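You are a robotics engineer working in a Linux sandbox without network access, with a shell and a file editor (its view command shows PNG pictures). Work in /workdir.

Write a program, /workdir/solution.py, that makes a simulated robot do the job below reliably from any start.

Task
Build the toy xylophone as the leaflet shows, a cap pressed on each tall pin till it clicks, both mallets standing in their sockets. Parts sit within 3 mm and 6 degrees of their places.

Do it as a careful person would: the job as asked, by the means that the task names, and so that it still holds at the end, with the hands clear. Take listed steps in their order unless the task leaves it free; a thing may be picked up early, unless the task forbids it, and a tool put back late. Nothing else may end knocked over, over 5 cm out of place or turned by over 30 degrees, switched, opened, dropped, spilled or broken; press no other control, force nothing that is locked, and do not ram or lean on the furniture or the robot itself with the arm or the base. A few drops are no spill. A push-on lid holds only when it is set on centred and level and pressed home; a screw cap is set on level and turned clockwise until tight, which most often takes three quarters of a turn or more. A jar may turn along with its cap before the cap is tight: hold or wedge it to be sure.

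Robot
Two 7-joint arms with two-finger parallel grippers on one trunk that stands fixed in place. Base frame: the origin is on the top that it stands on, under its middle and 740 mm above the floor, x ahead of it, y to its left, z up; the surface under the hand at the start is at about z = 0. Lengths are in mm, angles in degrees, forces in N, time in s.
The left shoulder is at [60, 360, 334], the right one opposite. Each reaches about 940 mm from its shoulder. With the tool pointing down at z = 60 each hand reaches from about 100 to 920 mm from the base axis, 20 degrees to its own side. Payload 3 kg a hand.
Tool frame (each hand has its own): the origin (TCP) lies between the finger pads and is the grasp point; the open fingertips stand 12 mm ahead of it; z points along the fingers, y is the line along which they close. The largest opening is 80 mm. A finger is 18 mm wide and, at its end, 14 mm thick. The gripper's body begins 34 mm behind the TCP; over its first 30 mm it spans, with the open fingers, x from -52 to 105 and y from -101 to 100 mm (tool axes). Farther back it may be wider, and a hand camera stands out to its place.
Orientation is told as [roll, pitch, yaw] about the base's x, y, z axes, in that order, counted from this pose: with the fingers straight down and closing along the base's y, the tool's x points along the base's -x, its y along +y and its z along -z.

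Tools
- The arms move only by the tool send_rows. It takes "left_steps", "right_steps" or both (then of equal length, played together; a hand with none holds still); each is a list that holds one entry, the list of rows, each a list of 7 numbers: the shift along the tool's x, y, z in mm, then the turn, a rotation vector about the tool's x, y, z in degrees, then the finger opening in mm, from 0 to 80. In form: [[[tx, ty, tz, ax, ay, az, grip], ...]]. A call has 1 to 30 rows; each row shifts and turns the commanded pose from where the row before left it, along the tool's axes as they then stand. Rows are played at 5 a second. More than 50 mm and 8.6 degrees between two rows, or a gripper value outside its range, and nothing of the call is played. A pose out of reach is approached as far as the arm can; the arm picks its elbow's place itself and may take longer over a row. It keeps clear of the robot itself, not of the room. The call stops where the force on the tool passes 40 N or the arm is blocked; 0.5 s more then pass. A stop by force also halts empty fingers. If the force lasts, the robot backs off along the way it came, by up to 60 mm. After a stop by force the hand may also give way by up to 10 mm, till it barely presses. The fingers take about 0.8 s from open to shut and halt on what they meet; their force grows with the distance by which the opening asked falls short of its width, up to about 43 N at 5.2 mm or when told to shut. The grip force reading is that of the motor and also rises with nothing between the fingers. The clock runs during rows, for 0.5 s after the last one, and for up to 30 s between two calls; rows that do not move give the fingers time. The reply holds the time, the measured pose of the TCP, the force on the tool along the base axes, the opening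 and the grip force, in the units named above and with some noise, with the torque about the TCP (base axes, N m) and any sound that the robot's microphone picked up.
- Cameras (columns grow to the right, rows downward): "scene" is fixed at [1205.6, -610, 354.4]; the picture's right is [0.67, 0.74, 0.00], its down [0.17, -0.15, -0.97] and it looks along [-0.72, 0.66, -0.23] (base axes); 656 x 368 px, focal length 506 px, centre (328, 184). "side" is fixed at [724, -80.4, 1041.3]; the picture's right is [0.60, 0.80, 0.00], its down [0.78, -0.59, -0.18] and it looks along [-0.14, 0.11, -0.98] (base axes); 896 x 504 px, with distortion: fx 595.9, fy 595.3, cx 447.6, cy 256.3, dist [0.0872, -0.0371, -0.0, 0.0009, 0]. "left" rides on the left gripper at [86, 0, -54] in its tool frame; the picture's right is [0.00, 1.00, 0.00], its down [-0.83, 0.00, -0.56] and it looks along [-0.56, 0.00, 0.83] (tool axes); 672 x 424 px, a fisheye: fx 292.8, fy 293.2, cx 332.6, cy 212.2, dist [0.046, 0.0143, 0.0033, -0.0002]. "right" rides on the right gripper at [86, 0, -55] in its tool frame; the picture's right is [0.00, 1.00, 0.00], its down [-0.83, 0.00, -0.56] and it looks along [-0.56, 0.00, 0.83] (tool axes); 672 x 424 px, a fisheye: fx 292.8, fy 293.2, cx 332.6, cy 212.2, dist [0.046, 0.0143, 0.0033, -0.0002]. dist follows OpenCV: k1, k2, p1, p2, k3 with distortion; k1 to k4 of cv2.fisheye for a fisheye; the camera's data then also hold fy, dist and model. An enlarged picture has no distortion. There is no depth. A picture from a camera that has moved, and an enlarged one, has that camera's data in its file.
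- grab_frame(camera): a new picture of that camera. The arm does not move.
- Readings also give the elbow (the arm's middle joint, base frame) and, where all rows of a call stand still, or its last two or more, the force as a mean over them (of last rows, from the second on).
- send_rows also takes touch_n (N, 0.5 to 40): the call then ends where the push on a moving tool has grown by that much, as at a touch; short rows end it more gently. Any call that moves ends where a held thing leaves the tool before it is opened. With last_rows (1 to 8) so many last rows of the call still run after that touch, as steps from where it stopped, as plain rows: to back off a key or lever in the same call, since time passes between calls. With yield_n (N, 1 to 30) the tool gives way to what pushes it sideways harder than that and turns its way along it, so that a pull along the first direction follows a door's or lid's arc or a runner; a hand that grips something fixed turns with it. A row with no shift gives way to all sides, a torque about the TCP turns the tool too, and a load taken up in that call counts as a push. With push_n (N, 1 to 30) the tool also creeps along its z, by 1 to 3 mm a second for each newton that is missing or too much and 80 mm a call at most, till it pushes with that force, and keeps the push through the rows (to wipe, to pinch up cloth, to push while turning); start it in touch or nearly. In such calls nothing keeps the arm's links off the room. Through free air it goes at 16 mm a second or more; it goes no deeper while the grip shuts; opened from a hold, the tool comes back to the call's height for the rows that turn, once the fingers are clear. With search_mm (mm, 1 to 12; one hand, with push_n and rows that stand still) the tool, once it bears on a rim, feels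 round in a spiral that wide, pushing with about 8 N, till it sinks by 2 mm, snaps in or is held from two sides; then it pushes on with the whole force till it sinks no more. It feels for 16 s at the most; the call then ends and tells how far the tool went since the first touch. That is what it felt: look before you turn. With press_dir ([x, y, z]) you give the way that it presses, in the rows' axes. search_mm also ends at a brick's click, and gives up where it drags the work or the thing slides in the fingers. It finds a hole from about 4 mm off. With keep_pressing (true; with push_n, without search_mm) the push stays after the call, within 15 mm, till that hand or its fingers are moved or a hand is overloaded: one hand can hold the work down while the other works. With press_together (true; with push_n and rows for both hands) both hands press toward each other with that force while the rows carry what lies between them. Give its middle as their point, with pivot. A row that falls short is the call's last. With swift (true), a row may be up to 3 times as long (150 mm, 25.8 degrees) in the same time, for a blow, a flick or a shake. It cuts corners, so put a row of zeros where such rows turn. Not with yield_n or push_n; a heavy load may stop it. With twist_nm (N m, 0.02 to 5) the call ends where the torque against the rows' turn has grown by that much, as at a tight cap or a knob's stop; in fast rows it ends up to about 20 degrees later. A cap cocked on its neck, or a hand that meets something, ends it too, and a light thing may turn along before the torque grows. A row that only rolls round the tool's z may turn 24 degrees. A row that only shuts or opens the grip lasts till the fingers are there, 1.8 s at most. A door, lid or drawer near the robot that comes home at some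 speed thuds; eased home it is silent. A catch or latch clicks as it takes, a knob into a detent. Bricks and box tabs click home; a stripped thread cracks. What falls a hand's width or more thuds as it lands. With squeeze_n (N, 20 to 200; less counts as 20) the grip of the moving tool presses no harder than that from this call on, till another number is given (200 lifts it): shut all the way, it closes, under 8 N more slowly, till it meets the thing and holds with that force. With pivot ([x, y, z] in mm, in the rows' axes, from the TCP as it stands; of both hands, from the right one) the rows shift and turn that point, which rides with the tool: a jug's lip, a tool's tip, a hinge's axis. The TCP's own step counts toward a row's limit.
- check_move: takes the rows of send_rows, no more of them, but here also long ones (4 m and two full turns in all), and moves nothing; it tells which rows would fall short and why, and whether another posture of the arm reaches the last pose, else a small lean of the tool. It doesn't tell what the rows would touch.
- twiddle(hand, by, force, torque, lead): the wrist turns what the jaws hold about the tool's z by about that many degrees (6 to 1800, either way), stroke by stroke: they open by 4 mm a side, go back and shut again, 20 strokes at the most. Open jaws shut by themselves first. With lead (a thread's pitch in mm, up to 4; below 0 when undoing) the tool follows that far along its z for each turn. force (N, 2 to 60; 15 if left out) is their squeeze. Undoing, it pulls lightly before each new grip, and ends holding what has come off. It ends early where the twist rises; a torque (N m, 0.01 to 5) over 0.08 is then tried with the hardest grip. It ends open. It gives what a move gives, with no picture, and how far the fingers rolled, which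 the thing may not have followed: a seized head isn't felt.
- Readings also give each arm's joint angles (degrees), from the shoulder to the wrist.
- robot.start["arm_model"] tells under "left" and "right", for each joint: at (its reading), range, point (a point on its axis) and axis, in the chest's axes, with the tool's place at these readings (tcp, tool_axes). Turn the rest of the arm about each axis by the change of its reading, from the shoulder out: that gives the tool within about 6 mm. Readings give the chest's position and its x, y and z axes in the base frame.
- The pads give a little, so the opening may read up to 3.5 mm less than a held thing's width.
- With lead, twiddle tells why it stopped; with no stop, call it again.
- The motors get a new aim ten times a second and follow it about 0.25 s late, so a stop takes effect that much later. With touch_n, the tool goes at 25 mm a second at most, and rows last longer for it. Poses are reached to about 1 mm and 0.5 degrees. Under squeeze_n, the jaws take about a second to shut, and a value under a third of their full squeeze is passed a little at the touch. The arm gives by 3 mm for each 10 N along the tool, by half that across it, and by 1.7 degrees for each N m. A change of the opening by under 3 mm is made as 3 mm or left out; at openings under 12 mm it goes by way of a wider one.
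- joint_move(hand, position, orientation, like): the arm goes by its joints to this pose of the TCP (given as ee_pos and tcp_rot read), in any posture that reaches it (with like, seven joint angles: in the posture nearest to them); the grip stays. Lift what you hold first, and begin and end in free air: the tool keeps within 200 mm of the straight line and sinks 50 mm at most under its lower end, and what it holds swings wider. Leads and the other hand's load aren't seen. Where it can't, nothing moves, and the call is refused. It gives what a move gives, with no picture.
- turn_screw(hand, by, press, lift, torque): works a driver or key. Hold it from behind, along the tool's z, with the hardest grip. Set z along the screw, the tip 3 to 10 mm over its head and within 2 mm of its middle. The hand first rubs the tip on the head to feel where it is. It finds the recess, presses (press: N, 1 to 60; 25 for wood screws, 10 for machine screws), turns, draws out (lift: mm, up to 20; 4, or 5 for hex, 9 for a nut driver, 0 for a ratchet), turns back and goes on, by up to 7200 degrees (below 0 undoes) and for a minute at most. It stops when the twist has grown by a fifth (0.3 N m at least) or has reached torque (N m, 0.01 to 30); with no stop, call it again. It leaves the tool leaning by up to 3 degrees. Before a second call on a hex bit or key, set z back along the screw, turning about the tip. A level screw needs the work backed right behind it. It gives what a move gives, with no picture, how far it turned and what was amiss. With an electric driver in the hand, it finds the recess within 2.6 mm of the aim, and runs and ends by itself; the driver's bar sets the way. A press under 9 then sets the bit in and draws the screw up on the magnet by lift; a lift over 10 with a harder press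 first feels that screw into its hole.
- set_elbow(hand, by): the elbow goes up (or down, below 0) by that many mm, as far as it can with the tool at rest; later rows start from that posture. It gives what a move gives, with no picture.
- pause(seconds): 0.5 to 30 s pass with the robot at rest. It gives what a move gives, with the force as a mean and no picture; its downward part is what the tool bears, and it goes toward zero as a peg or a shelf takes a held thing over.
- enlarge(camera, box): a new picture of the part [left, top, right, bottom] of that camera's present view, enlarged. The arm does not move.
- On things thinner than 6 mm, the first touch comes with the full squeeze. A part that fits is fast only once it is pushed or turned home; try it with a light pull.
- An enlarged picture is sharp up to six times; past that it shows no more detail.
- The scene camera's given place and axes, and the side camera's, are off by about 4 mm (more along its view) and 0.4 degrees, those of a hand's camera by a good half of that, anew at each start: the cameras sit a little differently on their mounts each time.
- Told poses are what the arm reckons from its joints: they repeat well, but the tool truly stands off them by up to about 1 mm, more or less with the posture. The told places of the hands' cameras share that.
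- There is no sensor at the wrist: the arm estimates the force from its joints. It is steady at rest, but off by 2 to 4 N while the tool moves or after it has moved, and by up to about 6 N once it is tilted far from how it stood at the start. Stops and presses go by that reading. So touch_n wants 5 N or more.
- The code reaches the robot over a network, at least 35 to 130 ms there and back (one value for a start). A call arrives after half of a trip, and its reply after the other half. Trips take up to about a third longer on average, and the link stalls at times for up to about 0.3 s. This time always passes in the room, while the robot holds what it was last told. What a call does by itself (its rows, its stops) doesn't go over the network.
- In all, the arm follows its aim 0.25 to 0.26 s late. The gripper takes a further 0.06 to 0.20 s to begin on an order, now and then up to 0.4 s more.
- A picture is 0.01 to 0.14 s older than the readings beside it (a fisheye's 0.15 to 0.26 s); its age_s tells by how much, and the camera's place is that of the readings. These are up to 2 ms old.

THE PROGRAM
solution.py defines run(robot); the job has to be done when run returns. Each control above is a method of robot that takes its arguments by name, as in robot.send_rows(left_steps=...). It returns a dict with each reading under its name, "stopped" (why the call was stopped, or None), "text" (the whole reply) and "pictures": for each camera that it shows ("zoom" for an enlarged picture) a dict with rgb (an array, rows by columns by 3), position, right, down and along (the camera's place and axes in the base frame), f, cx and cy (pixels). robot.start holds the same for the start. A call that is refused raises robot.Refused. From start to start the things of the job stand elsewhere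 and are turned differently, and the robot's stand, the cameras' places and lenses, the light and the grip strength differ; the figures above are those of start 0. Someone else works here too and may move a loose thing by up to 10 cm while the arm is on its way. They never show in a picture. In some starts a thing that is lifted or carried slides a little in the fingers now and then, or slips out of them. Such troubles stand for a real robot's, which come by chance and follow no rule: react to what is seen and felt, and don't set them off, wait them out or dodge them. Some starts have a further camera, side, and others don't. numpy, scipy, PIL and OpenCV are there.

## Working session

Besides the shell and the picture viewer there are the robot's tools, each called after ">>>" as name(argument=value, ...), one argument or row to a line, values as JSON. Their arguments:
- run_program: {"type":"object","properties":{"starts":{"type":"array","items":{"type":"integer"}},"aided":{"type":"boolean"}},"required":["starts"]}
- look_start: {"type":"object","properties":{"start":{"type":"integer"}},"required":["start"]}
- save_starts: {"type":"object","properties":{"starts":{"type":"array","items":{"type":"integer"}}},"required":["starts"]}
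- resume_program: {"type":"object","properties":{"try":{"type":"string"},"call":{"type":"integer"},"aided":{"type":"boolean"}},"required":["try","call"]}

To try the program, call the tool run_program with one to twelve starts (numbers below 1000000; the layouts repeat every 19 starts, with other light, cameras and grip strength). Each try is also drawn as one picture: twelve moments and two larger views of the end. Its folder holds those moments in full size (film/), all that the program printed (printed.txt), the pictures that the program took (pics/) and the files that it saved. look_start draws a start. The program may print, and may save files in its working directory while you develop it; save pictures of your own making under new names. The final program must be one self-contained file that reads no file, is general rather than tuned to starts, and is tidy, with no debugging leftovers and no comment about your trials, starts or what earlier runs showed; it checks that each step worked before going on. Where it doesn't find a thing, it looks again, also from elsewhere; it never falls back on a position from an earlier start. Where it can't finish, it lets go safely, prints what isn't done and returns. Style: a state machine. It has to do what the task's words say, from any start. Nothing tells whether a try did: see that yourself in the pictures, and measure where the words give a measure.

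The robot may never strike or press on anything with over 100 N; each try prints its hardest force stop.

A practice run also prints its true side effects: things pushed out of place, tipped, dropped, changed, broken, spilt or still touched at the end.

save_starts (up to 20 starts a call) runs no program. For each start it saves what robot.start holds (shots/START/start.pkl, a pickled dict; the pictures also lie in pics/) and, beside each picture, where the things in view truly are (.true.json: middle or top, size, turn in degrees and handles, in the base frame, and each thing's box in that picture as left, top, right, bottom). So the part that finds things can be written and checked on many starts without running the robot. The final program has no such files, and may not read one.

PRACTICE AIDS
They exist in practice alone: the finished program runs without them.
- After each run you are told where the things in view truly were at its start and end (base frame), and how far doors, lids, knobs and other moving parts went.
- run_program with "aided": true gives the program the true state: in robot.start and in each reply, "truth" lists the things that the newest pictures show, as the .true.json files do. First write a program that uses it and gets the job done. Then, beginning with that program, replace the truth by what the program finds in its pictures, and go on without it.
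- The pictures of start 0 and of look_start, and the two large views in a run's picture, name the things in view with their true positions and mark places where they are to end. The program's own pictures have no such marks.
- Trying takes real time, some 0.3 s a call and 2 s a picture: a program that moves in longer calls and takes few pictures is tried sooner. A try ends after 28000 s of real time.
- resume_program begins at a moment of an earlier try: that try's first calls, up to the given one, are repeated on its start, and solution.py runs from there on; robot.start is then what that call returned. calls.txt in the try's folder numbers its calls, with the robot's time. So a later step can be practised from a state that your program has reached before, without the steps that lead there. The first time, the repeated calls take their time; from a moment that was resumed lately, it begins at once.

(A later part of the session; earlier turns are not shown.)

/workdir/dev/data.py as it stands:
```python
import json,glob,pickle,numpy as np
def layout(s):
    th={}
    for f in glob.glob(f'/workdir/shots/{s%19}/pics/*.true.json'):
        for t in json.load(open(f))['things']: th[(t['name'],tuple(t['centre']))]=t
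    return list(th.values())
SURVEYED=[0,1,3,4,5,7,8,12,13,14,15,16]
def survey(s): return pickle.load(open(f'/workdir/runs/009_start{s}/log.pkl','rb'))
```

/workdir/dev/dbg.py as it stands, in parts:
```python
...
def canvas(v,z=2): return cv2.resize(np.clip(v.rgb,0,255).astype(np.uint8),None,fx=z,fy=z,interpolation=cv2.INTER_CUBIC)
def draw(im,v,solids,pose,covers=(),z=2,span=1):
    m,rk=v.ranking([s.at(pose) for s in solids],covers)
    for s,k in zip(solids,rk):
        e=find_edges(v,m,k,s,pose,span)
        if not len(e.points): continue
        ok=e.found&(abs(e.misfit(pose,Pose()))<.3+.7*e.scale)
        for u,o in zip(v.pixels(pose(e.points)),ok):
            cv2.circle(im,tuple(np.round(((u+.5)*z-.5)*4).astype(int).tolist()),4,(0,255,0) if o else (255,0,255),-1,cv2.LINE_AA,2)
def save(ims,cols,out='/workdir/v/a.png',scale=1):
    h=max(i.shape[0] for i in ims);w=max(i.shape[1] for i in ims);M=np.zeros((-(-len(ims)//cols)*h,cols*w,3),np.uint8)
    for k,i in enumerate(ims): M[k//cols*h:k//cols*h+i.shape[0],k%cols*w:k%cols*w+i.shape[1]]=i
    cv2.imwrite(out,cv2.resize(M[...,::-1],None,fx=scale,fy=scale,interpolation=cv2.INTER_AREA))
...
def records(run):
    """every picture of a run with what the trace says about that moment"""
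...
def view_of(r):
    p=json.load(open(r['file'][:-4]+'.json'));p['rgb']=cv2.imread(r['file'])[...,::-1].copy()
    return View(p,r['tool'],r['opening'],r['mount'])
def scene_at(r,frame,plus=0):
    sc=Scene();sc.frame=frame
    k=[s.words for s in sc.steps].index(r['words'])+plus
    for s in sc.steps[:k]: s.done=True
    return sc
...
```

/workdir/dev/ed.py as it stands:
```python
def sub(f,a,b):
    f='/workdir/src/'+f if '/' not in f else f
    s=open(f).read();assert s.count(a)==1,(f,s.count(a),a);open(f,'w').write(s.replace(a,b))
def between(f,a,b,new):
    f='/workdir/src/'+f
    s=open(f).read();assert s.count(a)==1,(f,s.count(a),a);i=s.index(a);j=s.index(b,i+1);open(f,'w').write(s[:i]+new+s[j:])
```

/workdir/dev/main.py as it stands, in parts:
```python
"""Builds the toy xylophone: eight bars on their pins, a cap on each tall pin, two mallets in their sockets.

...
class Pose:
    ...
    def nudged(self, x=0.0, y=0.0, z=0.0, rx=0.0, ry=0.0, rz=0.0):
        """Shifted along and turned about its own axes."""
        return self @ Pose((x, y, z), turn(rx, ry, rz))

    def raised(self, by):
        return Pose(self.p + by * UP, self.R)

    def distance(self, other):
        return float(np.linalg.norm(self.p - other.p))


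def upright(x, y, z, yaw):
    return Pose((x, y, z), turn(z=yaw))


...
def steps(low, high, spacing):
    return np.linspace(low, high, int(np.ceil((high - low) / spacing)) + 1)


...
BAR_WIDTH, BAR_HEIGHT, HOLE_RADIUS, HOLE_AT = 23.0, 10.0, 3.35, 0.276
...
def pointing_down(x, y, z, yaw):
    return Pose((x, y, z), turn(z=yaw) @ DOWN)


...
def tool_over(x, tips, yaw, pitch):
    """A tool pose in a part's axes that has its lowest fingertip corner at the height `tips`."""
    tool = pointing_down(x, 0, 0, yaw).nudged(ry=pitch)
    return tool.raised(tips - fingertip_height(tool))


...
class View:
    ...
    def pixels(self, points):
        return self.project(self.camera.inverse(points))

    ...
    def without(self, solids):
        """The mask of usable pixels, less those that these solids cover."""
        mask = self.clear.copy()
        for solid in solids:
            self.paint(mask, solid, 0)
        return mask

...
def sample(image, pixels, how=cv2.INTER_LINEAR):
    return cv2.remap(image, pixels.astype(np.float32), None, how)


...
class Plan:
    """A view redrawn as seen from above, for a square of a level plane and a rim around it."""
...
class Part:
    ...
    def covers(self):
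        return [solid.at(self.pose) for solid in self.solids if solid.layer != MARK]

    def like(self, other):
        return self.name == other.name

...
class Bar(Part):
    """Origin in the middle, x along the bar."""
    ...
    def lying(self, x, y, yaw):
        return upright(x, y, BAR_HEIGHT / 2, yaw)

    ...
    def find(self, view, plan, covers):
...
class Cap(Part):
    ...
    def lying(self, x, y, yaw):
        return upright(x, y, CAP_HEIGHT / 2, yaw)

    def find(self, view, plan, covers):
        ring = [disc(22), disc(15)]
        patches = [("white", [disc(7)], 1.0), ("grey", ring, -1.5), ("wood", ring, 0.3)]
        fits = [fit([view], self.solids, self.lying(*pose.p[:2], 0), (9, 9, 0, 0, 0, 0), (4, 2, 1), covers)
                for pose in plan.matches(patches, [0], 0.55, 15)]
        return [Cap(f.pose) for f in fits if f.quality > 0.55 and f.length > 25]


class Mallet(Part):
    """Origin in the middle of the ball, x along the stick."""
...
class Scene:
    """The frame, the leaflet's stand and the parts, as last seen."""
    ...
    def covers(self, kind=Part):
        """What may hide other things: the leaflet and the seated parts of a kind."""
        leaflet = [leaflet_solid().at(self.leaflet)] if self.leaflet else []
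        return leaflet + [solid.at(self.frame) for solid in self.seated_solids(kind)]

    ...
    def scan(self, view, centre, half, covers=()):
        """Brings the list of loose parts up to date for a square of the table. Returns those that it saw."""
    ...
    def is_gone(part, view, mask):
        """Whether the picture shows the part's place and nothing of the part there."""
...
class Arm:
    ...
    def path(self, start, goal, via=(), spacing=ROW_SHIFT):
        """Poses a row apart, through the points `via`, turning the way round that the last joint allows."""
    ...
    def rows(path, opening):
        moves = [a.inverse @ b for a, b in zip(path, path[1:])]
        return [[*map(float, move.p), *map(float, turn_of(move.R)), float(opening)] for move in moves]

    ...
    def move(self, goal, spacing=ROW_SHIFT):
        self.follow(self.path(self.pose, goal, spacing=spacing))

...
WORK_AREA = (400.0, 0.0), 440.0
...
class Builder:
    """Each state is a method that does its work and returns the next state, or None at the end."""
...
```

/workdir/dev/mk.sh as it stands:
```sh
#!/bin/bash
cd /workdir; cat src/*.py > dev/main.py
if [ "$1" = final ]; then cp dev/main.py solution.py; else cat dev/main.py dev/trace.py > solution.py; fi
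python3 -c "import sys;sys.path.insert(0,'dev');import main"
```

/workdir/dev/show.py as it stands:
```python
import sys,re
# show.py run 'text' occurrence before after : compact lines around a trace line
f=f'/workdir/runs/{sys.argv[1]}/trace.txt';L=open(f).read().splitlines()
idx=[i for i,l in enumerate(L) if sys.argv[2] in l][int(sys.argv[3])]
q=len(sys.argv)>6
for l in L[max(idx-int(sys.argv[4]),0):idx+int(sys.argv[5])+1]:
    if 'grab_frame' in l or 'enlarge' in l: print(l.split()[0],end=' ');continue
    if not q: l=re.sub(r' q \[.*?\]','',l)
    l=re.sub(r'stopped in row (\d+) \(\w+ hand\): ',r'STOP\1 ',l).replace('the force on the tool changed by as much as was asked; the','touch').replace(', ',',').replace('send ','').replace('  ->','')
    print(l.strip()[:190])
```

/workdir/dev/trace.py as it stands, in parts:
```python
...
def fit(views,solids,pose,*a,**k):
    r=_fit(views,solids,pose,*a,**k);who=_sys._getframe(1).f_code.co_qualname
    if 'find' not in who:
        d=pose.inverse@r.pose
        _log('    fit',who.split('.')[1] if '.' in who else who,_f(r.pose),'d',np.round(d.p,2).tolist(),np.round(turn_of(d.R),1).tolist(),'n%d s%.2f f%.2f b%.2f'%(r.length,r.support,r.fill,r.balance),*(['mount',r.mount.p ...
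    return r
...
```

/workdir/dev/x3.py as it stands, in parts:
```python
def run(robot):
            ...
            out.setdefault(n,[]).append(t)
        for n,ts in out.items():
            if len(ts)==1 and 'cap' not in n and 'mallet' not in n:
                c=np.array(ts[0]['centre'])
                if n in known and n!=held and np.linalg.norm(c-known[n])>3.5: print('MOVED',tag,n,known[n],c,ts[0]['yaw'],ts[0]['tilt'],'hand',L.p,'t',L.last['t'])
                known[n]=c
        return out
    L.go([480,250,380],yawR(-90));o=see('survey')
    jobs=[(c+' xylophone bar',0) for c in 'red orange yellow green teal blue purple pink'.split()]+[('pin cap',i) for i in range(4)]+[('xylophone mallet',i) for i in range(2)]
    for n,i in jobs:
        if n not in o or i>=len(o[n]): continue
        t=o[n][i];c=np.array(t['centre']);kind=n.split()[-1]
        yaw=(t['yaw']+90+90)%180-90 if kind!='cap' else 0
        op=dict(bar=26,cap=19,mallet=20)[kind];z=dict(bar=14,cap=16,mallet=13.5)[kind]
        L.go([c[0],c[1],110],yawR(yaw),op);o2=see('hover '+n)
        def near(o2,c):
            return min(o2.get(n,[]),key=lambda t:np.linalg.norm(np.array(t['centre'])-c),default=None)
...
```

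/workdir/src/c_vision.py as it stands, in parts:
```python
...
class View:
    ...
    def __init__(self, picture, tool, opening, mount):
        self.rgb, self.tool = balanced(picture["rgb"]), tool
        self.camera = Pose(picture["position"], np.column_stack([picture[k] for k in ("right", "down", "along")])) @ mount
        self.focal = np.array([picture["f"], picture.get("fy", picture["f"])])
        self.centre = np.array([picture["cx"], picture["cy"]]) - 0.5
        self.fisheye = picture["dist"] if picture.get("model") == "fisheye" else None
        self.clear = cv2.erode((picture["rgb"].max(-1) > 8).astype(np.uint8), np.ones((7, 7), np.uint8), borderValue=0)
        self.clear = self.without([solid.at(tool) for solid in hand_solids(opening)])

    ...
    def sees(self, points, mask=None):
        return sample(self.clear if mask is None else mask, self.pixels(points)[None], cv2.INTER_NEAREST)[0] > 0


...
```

View /workdir/v/a.png

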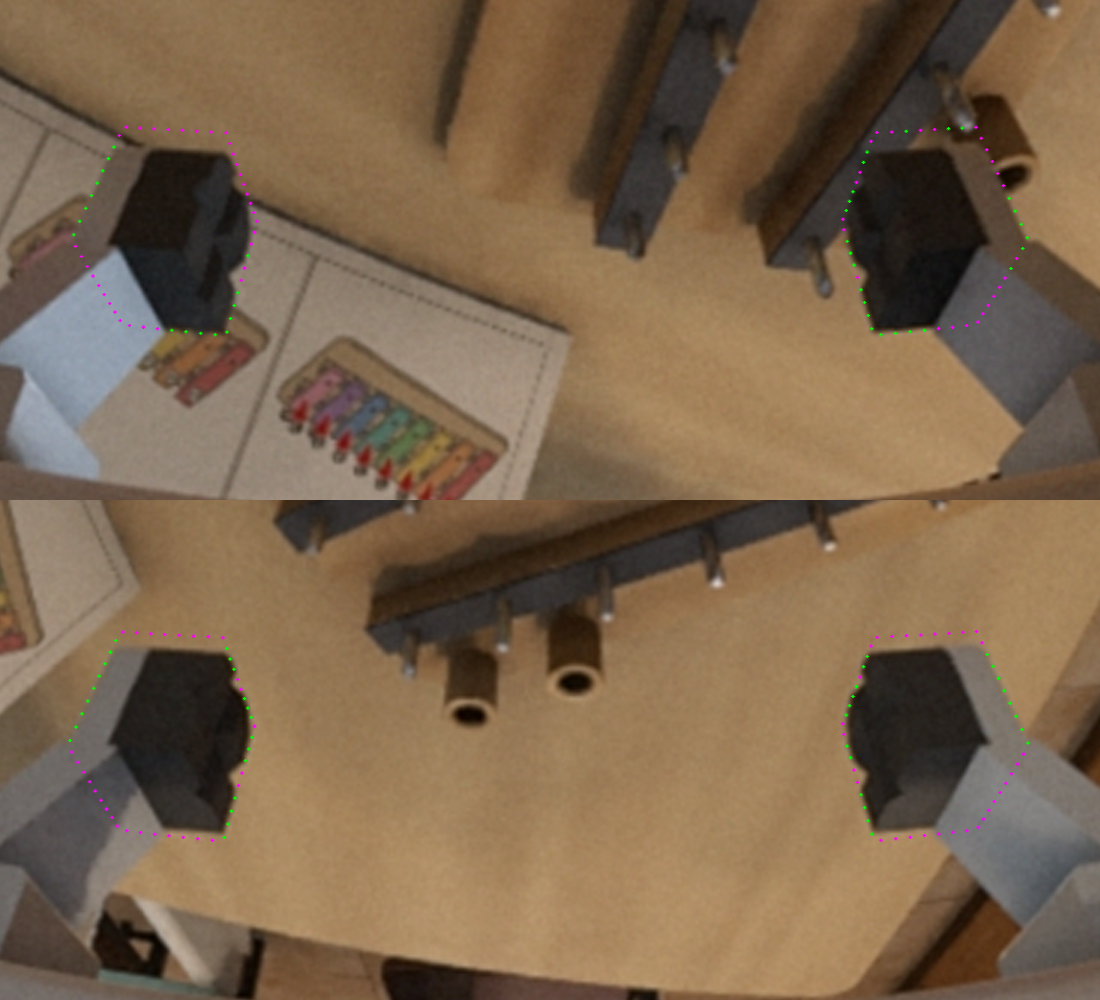

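```bash
cd /workdir/dev && sed -i "s/if 'find' not in who:/if 'find' not in who or who.endswith('find_in_hand'):/" trace.py && python3 show.py 018_start11 'finger touched' 0 22 14 | cut -c1-150 | grep -v "^#21[1-5]"; cat > t14.py <<'E'
from dbg import *
ims=[]
for r in records('018_start11'):
    if r['state'] in('aim','recover') and ('blue' in r['words'] or 'teal' in r['words']) and 'cap' not in r['words']:
        v=view_of(r);sc=scene_at(r,upright(531,-202,0,10));seen=sc.scan(v,(605,180),130)
        print(r['call'],r['state'],[(p.name,p.pose.p[:2].round(1).tolist(),round(p.pose.yaw,1)) for p in seen if 'bar' in p.name])
        im=canvas(v,1);cv2.putText(im,str(r['call']),(20,30),0,.8,(255,255,0),2);ims.append(im)
        for p in seen: draw(im,v,p.solids,p.pose,z=1)
save(ims,2)
E
python3 t14.py
```

```text
fit track_frame [531.0,-202.6,0.0] y10.1 t0.0 d [-0.19,-0.29,0.0] [0.0,0.0,0.0] n1120 s0.85 f0.91 b0.81
fit offsets [549.9,-199.3,35.3] y100.4 t0.4 d [-0.09,-0.69,0.3] [-0.0,-0.4,0.3] n156 s1.00 f0.98 b1.00
fit offsets [549.9,-199.1,35.8] y100.4 t0.7 d [0.14,-0.7,-3.2] [-0.0,-0.7,0.3] n156 s1.00 f0.98 b1.00
fit offsets [549.9,-199.3,35.4] y100.4 t0.4 d [0.14,-0.69,-2.6] [-0.0,-4.4,0.3] n156 s1.00 f0.98 b1.00
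fit offsets [549.9,-199.0,36.0] y100.4 t0.9 d [0.07,-0.7,-2.05] [-0.0,3.1,0.3] n156 s1.00 f0.98 b1.00
STATE choose the teal bar on its pins left t=225 cpu=31
#205 l 14 [629.3,180.0,99.5] [-0.1,0.1,-179.6] w 50.2 F [-2.6,0.5,-1.6]
way left cost 5.6 [629.1,179.5,15.0] y0.2 t0.0 open 35.0 grip [25.0,0.0,10.0] y-0.0 t0.0
STATE aim the blue bar on its pins left t=229 cpu=32
#206 #208 l 3 [628.8,180.3,100.8] [0.3,-10.2,180.0] w 50.2 F [-3.4,1.1,-1.7]
way left cost 4.8 [629.2,180.3,15.7] y0.1 t10.0 open 35.0 grip [25.0,0.0,10.7] y-0.0 t10.0
STATE grasp the blue bar on its pins left t=231 cpu=33
#209 l 4 [629.5,179.6,43.5] [-0.1,-10.0,-180.0] w 35.1 F [-0.5,-0.5,-2.3]
#210 fit grasp [603.8,179.7,5.0] y-0.0 t0.0 d [-0.49,-0.48,0.0] [0.0,0.0,-0.2] n168 s1.00 f0.98 b1.00
#216 l 5 {'touch_n': 7} -> [628.6,179.9,23.7] [0.0,-9.9,180.0] w 35.1 F [-2.1,1.1,-1.4] STOP5 touch commanded pose now li
TROUBLE a finger touched something beside the blue bar
STATE recover the blue bar on its pins left t=239 cpu=33
#217 l 3 [628.0,180.0,38.2] [-0.1,-9.9,-180.0] w 35.1 F [-2.7,1.2,-1.3]
#218 l 3 [628.8,179.9,94.8] [-0.1,-9.9,-180.0] w 35.1 F [-2.0,-0.8,-2.0]
#219 STATE choose the blue bar on its pins left t=241 cpu=33
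#221 l 2 [616.5,181.0,100.5] [-0.1,-9.9,-180.0] w 50.2 F [-1.0,-0.2,-1.0]
way left cost 8.2 [616.5,181.7,15.7] y-0.1 t10.0 open 30.0 grip [12.0,0.0,10.7] y-0.0 t10.0
STATE aim the blue bar on its pins left t=244 cpu=34
#222 #224 l 2 [615.8,182.2,100.7] [0.3,-10.3,179.9] w 50.2 F [-0.9,-0.2,-1.6]
way left cost 8.0 [616.2,181.6,15.7] y-0.1 t10.0 open 30.0 grip [12.0,0.0,10.7] y-0.0 t10.0
STATE grasp the blue bar on its pins left t=246 cpu=35
#225 l 4 [616.6,181.1,43.7] [-0.1,-10.0,180.0] w 30.0 F [-1.6,-0.3,-0.1]
#226 
176 aim [('teal bar', [652.8, 219.9], -0.1), ('blue bar', [604.1, 179.4], 0.2)]
206 aim [('blue bar', [604.2, 180.2], 0.1)]
219 recover [('blue bar', [604.4, 179.8], -0.1), ('purple bar', [604.4, 139.8], -0.0), ('pink bar', [584.3, 99.4], -0.0)]
222 aim [('blue bar', [604.1, 179.6], -0.1), ('purple bar', [604.0, 139.6], -0.0), ('pink bar', [584.0, 99.2], -0.1)]
```

View /workdir/v/a.png

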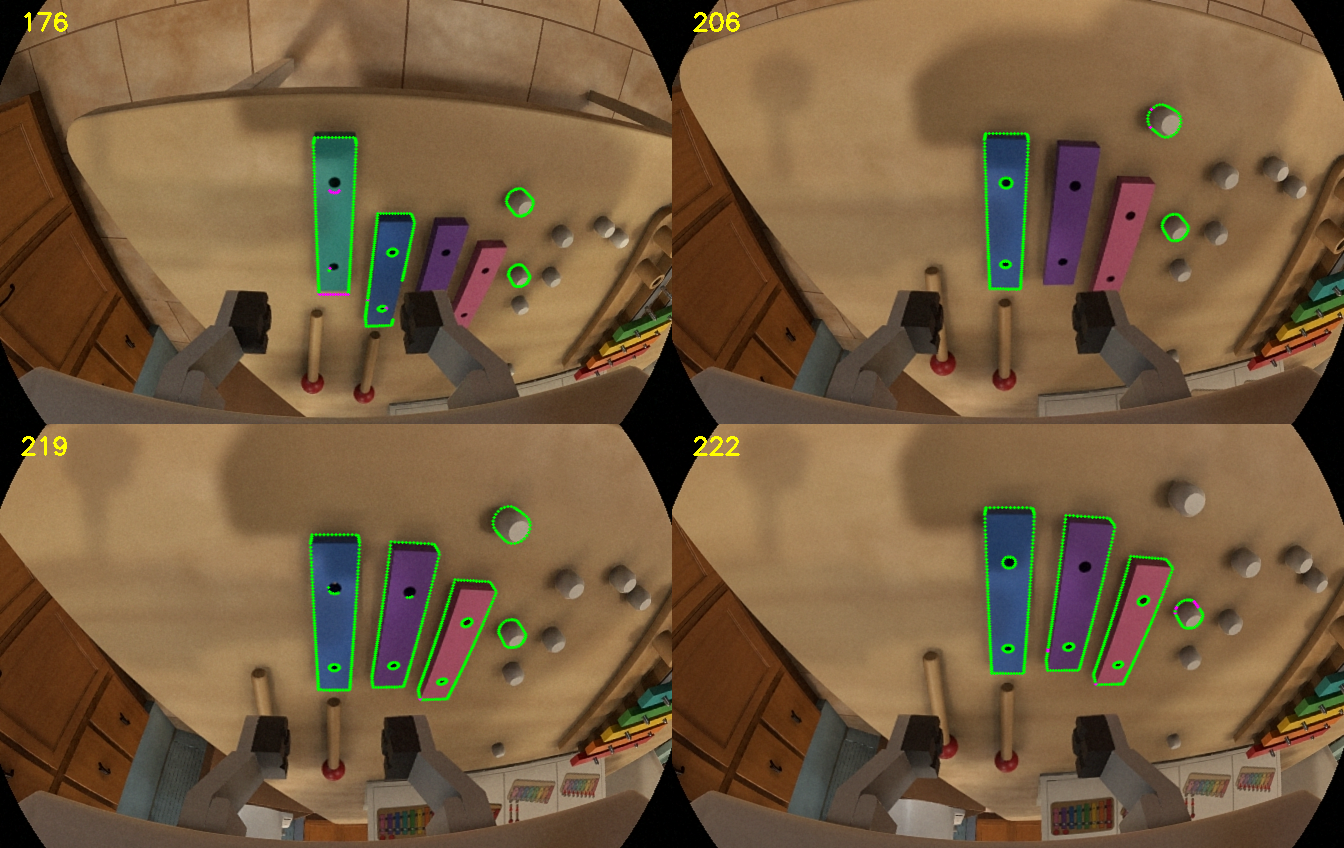

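```bash
cd /workdir/dev && python3 - <<'E'
from ed import *
sub('c_vision.py','''        self.clear = cv2.erode((picture["rgb"].max(-1) > 8).astype(np.uint8), np.ones((7, 7), np.uint8), borderValue=0)
''','''        rows, columns = np.indices(self.rgb.shape[:2])
        near_rim = np.hypot(columns - self.centre[0], rows - self.centre[1]) > self.focal[0]
        beyond_lens = near_rim & (picture["rgb"].max(-1) <= 8)
        self.clear = cv2.erode((~beyond_lens).astype(np.uint8), np.ones((7, 7), np.uint8), borderValue=0)
''')
E
./mk.sh; python3 t14.py; cat > t16.py <<'E'
from dbg import *
from data import *
import collections
# recall of the scan on every aim picture, against the start's layout (parts not yet taken)
for run in sys.argv[1:]:
    s=int(run.split('start')[1]);T=layout(s);miss=collections.Counter();n=collections.Counter();err=[];false=[]
    fr=[t for t in T if 'frame' in t['name']][0];F=upright(*fr['centre'][:2],0,fr.get('turn',fr.get('yaw')))
    for r in records(run):
        if r['state']!='aim' or 'bar on its' not in r['words']: continue
        v=view_of(r);sc=scene_at(r,F);c=r['tool'].p;seen=sc.scan(v,c,130);want={st.part.name for st in sc.steps if not st.done}
        for t in T:
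            name={'pin cap':'cap','xylophone mallet':'mallet'}.get(t['name'],t['name'].replace(' xylophone',''));p=np.array(t['centre'],float)
            if name not in want or name=='mallet' or np.abs(p-c)[:2].max()>100 or not v.sees(p[None]).all(): continue
            n[name[-3:]]+=1;d=min([np.linalg.norm(q.pose.p[:2]-p[:2]) for q in seen if q.name==name],default=99)
            if d>8: miss[name[-3:]]+=1;false.append((r['call'],name[:3]))
            else: err.append(d)
    print(run[4:],dict(n),'missed',dict(miss),'err',np.round(np.percentile(err,[50,95,100]),1),false[:12])
E
python3 t16.py 018_start{0,1,7,8,9,10,11,13,14,15,16,18}
```

```text
176 aim [('teal bar', [656.0, 219.9], -0.1), ('blue bar', [604.1, 179.4], 0.2)]
206 aim [('blue bar', [604.2, 180.2], 0.1), ('purple bar', [604.5, 140.1], 0.2)]
219 recover [('blue bar', [604.4, 179.8], -0.1), ('purple bar', [604.3, 139.8], -0.0), ('pink bar', [584.3, 99.4], -0.0)]
222 aim [('blue bar', [604.1, 179.6], -0.1), ('purple bar', [604.0, 139.6], -0.0), ('pink bar', [584.0, 99.2], -0.1)]
start0 {'bar': 18, 'cap': 3} missed {} err [0.5 1.1 1.3] []
start1 {'bar': 17, 'cap': 3} missed {} err [0.8 1.4 1.5] []
start7 {'bar': 18, 'cap': 5} missed {} err [0.6 1.1 1.3] []
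start8 {'bar': 20, 'cap': 2} missed {'bar': 1} err [0.7 1.1 1.7] [(51, 'yel')]
start9 {'bar': 16, 'cap': 5} missed {} err [0.7 1.3 1.6] []
start10 {'bar': 17, 'cap': 10} missed {'cap': 3} err [1.  1.5 1.7] [(169, 'cap'), (302, 'cap'), (362, 'cap')]
start11 {'bar': 23, 'cap': 9} missed {'bar': 4, 'cap': 2} err [0.8 1.3 1.4] [(86, 'ora'), (86, 'yel'), (176, 'pur'), (206, 'pin'), (257, 'cap'), (257, 'cap')]
start13 {'bar': 18, 'cap': 9} missed {} err [0.7 1.1 1.2] []
start14 {'bar': 16, 'cap': 8} missed {'bar': 1} err [0.5 1.3 1.6] [(82, 'yel')]
start15 {'bar': 21, 'cap': 5} missed {} err [0.4 1.3 1.3] []
start16 {'bar': 20, 'cap': 7} missed {} err [0.7 1.2 1.3] []
start18 {'bar': 17, 'cap': 7} missed {} err [1.2 2.1 2.6] []
```

```bash
cd /workdir/dev && cat > t17.py <<'E'
from dbg import *
from data import *
run=sys.argv[1];s=int(run.split('start')[1]);T=layout(s)
fr=[t for t in T if 'frame' in t['name']][0];F=upright(*fr['centre'][:2],0,fr.get('turn',fr.get('yaw')))
loose=[Bar(t['name'].split()[0],upright(*t['centre'],t.get('turn',t.get('yaw'))+90)) for t in T if 'bar' in t['name']]
for r in records(run):
    if r['state'] in('aim','recover') and 'bar on its' in r['words']:
        v=view_of(r);sc=scene_at(r,F);sc.loose=[p for p in loose if any(p.like(st.part) and not st.done for st in sc.steps)]
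        m=v.without(sc.covers())
        for p in sc.loose:
            if sc.is_gone(p,v,m): print(r['call'],'gone',p.name,sample(v.rgb,v.pixels(p.pose(p.marks))[None]).round())
        old={p.name:p.pose for p in sc.loose}
        for p in sc.scan(v,r['tool'].p,130):
            if p.name in old and p.pose.distance(old[p.name])>3: print(r['call'],'moved',p.name,p.pose.p.round(),old[p.name].p.round())
        loose=[p for p in sc.loose if isinstance(p,Bar)]
E
for s in 11 0 1 9 10 13 14 15 7 8 16 18; do echo == $s; python3 t17.py 018_start$s; done
```

```text
== 11
45 moved purple bar [552. 140.   5.] [605. 140.   5.]
75 moved pink bar [553. 100.   5.] [585. 100.   5.]
83 gone orange bar [[[169. 134.  87.]
  [160. 125.  82.]
  [168. 134.  91.]
  [127.  95.  60.]
  [127.  95.  64.]
  [122.  92.  59.]]]
83 moved orange bar [388. 122.   5.] [451. 100.   5.]
83 moved pink bar [559. 100.   5.] [553. 100.   5.]
86 moved green bar [439.  15.   5.] [455.  14.   5.]
116 moved green bar [454.  14.   5.] [439.  15.   5.]
116 moved pink bar [585. 100.   5.] [559. 100.   5.]
206 moved purple bar [604. 140.   5.] [552. 140.   5.]
== 0
50 moved purple bar [556. 189.   5.] [605. 190.   5.]
194 moved purple bar [606. 190.   5.] [556. 189.   5.]
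== 1
50 moved purple bar [551. 140.   5.] [605. 140.   5.]
80 moved pink bar [552. 100.   5.] [584.  99.   5.]
113 moved pink bar [585. 100.   5.] [552. 100.   5.]
199 moved purple bar [606. 140.   5.] [551. 140.   5.]
== 9
45 moved purple bar [558. 240.   5.] [605. 240.   5.]
74 moved pink bar [548. 200.   5.] [585. 200.   5.]
166 moved purple bar [605. 240.   5.] [558. 240.   5.]
199 moved pink bar [585. 201.   5.] [548. 200.   5.]
== 10
50 moved purple bar [552. 240.   5.] [605. 240.   5.]
82 moved purple bar [578. 240.   5.] [552. 240.   5.]
82 moved pink bar [549. 199.   5.] [585. 200.   5.]
124 moved pink bar [586. 200.   5.] [549. 199.   5.]
215 moved purple bar [606. 240.   5.] [578. 240.   5.]
== 13
46 moved purple bar [557. 240.   5.] [605. 240.   5.]
164 moved purple bar [605. 239.   5.] [557. 240.   5.]
== 14
51 moved purple bar [555. 240.   5.] [605. 240.   5.]
82 moved purple bar [577. 242.   5.] [555. 240.   5.]
82 moved pink bar [552. 201.   5.] [584. 199.   5.]
125 moved pink bar [585. 202.   5.] [552. 201.   5.]
214 moved purple bar [605. 240.   5.] [577. 242.   5.]
== 15
46 moved purple bar [557. 140.   5.] [605. 140.   5.]
60 moved purple bar [552. 140.   5.] [557. 140.   5.]
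90 moved pink bar [548. 100.   5.] [585. 100.   5.]
122 moved pink bar [586. 101.   5.] [548. 100.   5.]
202 moved purple bar [604. 141.   5.] [552. 140.   5.]
== 7
380 gone teal bar [[[135. 107.  74.]
  [131. 102.  70.]
  [132. 103.  72.]
  [128.  99.  70.]
  [134. 107.  79.]
  [138. 116.  97.]]]
380 moved teal bar [188. 110.   5.] [206. 333.   5.]
== 8
51 moved blue bar [208. 252.   5.] [230. 272.   5.]
232 moved blue bar [229. 272.   5.] [208. 252.   5.]
== 16
== 18
50 moved blue bar [202. 255.   5.] [234. 287.   5.]
50 moved pink bar [275. 199.   5.] [272. 201.   5.]
110 moved pink bar [273. 203.   5.] [275. 199.   5.]
181 moved blue bar [236. 285.   5.] [202. 255.   5.]
181 moved purple bar [279. 263.   5.] [260. 244.   5.]
216 moved purple bar [260. 243.   5.] [279. 263.   5.]
216 moved pink bar [293. 220.   5.] [273. 203.   5.]
246 moved pink bar [273. 201.   5.] [293. 220.   5.]
```

```bash
cd /workdir/dev && cat > t18.py <<'E'
from dbg import *
from data import *
import main
good=[];bad=[]
bf=main.best_fit
for run in sys.argv[1:]:
  s=int(run.split('start')[1]);T=layout(s)
  fr=[t for t in T if 'frame' in t['name']][0];F=upright(*fr['centre'][:2],0,fr.get('turn',fr.get('yaw')))
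  true={t['name'].split()[0]:np.array(t['centre']) for t in T if 'bar' in t['name']}
  first=True
  for r in records(run):
    if (r['state']=='aim' and 'bar on its' in r['words']) or first:
        v=view_of(r);sc=Scene() if first else scene_at(r,F);c,half=(WORK_AREA if first else (r['tool'].p,130))
        plan=Plan(v,c,half,85,BAR_HEIGHT,2.0 if half<200 else 2.5,sc.covers())
        for st in sc.steps[:8]:
            if st.done: continue
            got=[];main.best_fit=lambda f:got.append(bf(f)) or got[-1]
            st.part.find(v,plan,sc.covers());f=got[0]
            if f and f.quality>.45 and f.length>80:
                d=np.linalg.norm(f.pose.p-true[st.part.colour])
                (good if d<(8 if first else 4) else bad).append((round(f.merit,2),round(f.quality,2),f.length,round(d),run[9:],r['call'],st.part.colour[:3]))
        first=False
print(len(good),sorted(good)[:25]);print(len(bad),sorted(bad)[::-1][:25])
E
python3 t18.py 018_start{0,1,7,8,9,10,11,13,14,15,16,18}
```

```text
350 [(0.46, 0.51, 199, 8, '1', 8, 'yel'), (0.5, 0.46, 177, 2, '8', 51, 'yel'), (0.55, 0.82, 172, 4, '16', 8, 'pin'), (0.56, 0.46, 146, 4, '11', 86, 'yel'), (0.56, 0.81, 172, 7, '7', 8, 'pin'), (0.6, 0.53, 172, 7, '14', 8, 'pin'), (0.6, 0.59, 172, 1, '7', 462, 'pin'), (0.61, 0.56, 172, 2, '9', 8, 'pin'), (0.62, 0.57, 195, 1, '10', 82, 'yel'), (0.63, 0.52, 197, 0, '14', 82, 'yel'), (0.63, 0.56, 172, 2, '0', 8, 'pin'), (0.64, 0.73, 189, 0, '14', 51, 'yel'), (0.64, 0.76, 188, 2, '0', 8, 'tea'), (0.65, 0.69, 207, 0, '14', 51, 'ora'), (0.66, 0.61, 199, 3, '13', 8, 'yel'), (0.66, 0.73, 186, 1, '7', 49, 'yel'), (0.66, 0.85, 195, 1, '0', 161, 'gre'), (0.67, 0.49, 125, 2, '11', 206, 'pin'), (0.67, 0.67, 172, 1, '15', 271, 'pin'), (0.67, 0.72, 187, 1, '0', 50, 'yel'), (0.68, 0.57, 172, 4, '13',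 8, 'pin'), (0.68, 0.63, 199, 1, '0', 85, 'yel'), (0.69, 0.62, 207, 4, '10', 8, 'ora'), (0.69, 0.65, 133, 3, '18', 181, 'blu'), (0.69, 0.66, 161, 2, '18', 216, 'pur')]
32 [(0.94, 0.98, 188, 224, '7', 380, 'tea'), (0.92, 0.93, 207, 66, '11', 86, 'ora'), (0.56, 0.66, 175, 53, '11', 45, 'pur'), (0.53, 0.7, 154, 30, '8', 51, 'blu'), (0.52, 0.67, 172, 33, '1', 80, 'pin'), (0.52, 0.66, 172, 33, '14', 82, 'pin'), (0.52, 0.64, 175, 53, '10', 50, 'pur'), (0.51, 0.7, 172, 32, '11', 75, 'pin'), (0.51, 0.63, 156, 28, '18', 216, 'pin'), (0.5, 0.57, 148, 45, '18', 50, 'blu'), (0.49, 0.48, 132, 32, '13', 46, 'pin'), (0.46, 0.66, 164, 15, '11', 86, 'gre'), (0.46, 0.62, 175, 53, '15', 60, 'pur'), (0.46, 0.55, 174, 27, '10', 82, 'pur'), (0.45, 0.58, 149, 28, '18', 181, 'pur'), (0.43, 0.63, 172, 37, '15', 90, 'pin'), (0.42, 0.62, 172, 36, '10', 82, 'pin'), (0.42, 0.59, 149, 28, '14', 82, 'pur'), (0.42, 0.58, 175, 54, '1', 50, 'pur'), (0.42, 0.53, 172, 591, '10', 8, 'pin'), (0.42, 0.45, 122, 32, '10', 50, 'pin'), (0.41, 0.62, 175, 48, '13', 46, 'pur'), (0.41, 0.61, 172, 37, '9', 74, 'pin'), (0.4, 0.63, 175, 47, '9', 45, 'pur'), (0.4, 0.62, 175, 50, '14', 51, 'pur')]
```

```bash
cd /workdir/dev && cat > x5.py <<'E'
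def run(robot):
    b=Builder(robot);L,R=b.arms
    for a in b.arms: a.move(a.pose.raised(400-a.pose.p[2]))
    def code(arm,tool):
        p=arm.path(arm.pose,tool.raised(85))+arm.path(tool.raised(85),tool)[1:]
        p=[p[i] for i in np.unique(np.linspace(0,len(p)-1,12).round().astype(int))]
        t=robot.check_move(**{arm.name+'_steps':[arm.rows(p,30)]})['text']
        if 'fall short' not in t: return '+'
        c='b' if "robot's body" in t else 'o' if 'other arm' in t else 's' if 'itself' in t else 'r'
        return c if 'no clear posture' in t else c.upper()
    L.move(L.park);R.move(pointing_down(400,0,400,60));R.move(pointing_down(230,150,220,60));print(R.elbow,L.elbow)
    for x,y,h in((70,192,52),(60,215,45),(28,146,46)):
        P=Mallet().lying(x,y,h)
        print(x,y,'stick',' | '.join(' '.join(''.join(code(R,P@tool_over(a,-7.5,yaw,pt)) for pt in(-30,-15,0,15,30)) for a in(28,65,120)) for yaw in(0,180)))
        for roll in(0,-12,12):
            print(x,y,'ball roll',roll,' | '.join(' '.join(''.join(code(R,P@tool_over(0,-11+abs(roll)/2.5,flip+yaw,pt).nudged(rx=roll)) for pt in(-30,-15,0,15,30)) for yaw in(-30,0,30)) for flip in(0,180)))
E
cat main.py x5.py > ../solution.py
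```

```text
(no output)
```

>>> run_program(
  starts=[18],
)

```text
start 18: the program ran to its end; ended at 36 s after 365 calls; force stops 0; side effects: none; picture: runs/019_start18/film.png
truly, at the start (base frame, mm): xylophone frame middle [512.0, -41.0, 26.0], turned -174.0 degrees; red xylophone bar middle [149.0, 134.0, 5.0], turned -45.0 degrees; orange xylophone bar middle [177.0, 106.0, 5.0], turned -45.0 degrees; yellow xylophone bar middle [212.0, 85.0, 5.0], turned -45.0 degrees; green xylophone bar middle [240.0, 57.0, 5.0], turned -45.0 degrees; teal xylophone bar middle [224.0, 348.0, 5.0], turned -44.0 degrees; blue xylophone bar middle [234.0, 287.0, 5.0], turned -47.0 degrees; purple xylophone bar middle [258.0, 244.0, 5.0], turned -45.0 degrees; pink xylophone bar middle [272.0, 201.0, 5.0], turned -45.0 degrees; xylophone mallet middle [121.0, 163.0, 10.0], turned -45.0 degrees; xylophone mallet middle [106.0, 238.0, 10.0], turned -38.0 degrees; pin cap middle [352.0, 147.0, 8.0], turned 105.0 degrees; pin cap middle [417.0, 186.0, 8.0], turned -114.0 degrees; pin cap middle [386.0, 106.0, 8.0], turned 150.0 degrees; pin cap middle [330.0, 252.0, 8.0], turned -57.0 degrees; pin cap middle [301.0, 153.0, 8.0], turned -178.0 degrees
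truly, at the end (base frame, mm): xylophone frame middle [512.0, -41.0, 26.0], turned -174.0 degrees; red xylophone bar middle [149.0, 134.0, 5.0], turned -45.0 degrees; orange xylophone bar middle [177.0, 106.0, 5.0], turned -45.0 degrees; yellow xylophone bar middle [212.0, 85.0, 5.0], turned -45.0 degrees; green xylophone bar middle [240.0, 57.0, 5.0], turned -45.0 degrees; teal xylophone bar middle [224.0, 348.0, 5.0], turned -44.0 degrees; blue xylophone bar middle [234.0, 287.0, 5.0], turned -47.0 degrees; purple xylophone bar middle [258.0, 244.0, 5.0], turned -45.0 degrees; pink xylophone bar middle [272.0, 201.0, 5.0], turned -45.0 degrees; xylophone mallet middle [121.0, 163.0, 10.0], turned -45.0 degrees; xylophone mallet middle [106.0, 238.0, 10.0], turned -38.0 degrees; pin cap middle [352.0, 147.0, 8.0], turned 105.0 degrees; pin cap middle [417.0, 186.0, 8.0], turned -114.0 degrees; pin cap middle [386.0, 106.0, 8.0], turned 150.0 degrees; pin cap middle [330.0, 252.0, 8.0], turned -57.0 degrees; pin cap middle [301.0, 153.0, 8.0], turned -178.0 degrees
[ 114.8 -253.8  638.1] [-24.1 361.2 649.9]
70 192 stick boooo boooo ooooo | oooob boooo bbooo
70 192 ball roll 0 booob ++ooo ++Ooo | booob ooob+ ooobb
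70 192 ball roll -12 bbbbb +++ob ++Ooo | ooooo oooob ooobb
70 192 ball roll 12 ooooo Boooo ++Ooo | bbbbb boB++ ooob+
60 215 stick boooo ooooo ooooo | ooooo boooo bbooo
60 215 ball roll 0 ooooo boooo +booo | boooo ooooo oooob
60 215 ball roll -12 boooo bbooo ++ooo | ooooo ooooo ooooo
60 215 ball roll 12 ooooo ooooo +oooo | bbobo boooo oooob
28 146 stick b+Ooo +booo boooo | ooO++ ooob+ boooo
28 146 ball roll 0 bB+Ob bb+Oo bb+Oo | +++bb oO+BB oo++b
28 146 ball roll -12 bb+++ b++++ bb+Oo | ooOOb ooOBb oo+bb
28 146 ball roll 12 Boooo BBOOo bb+Oo | ++++b b+++b oo+++
```

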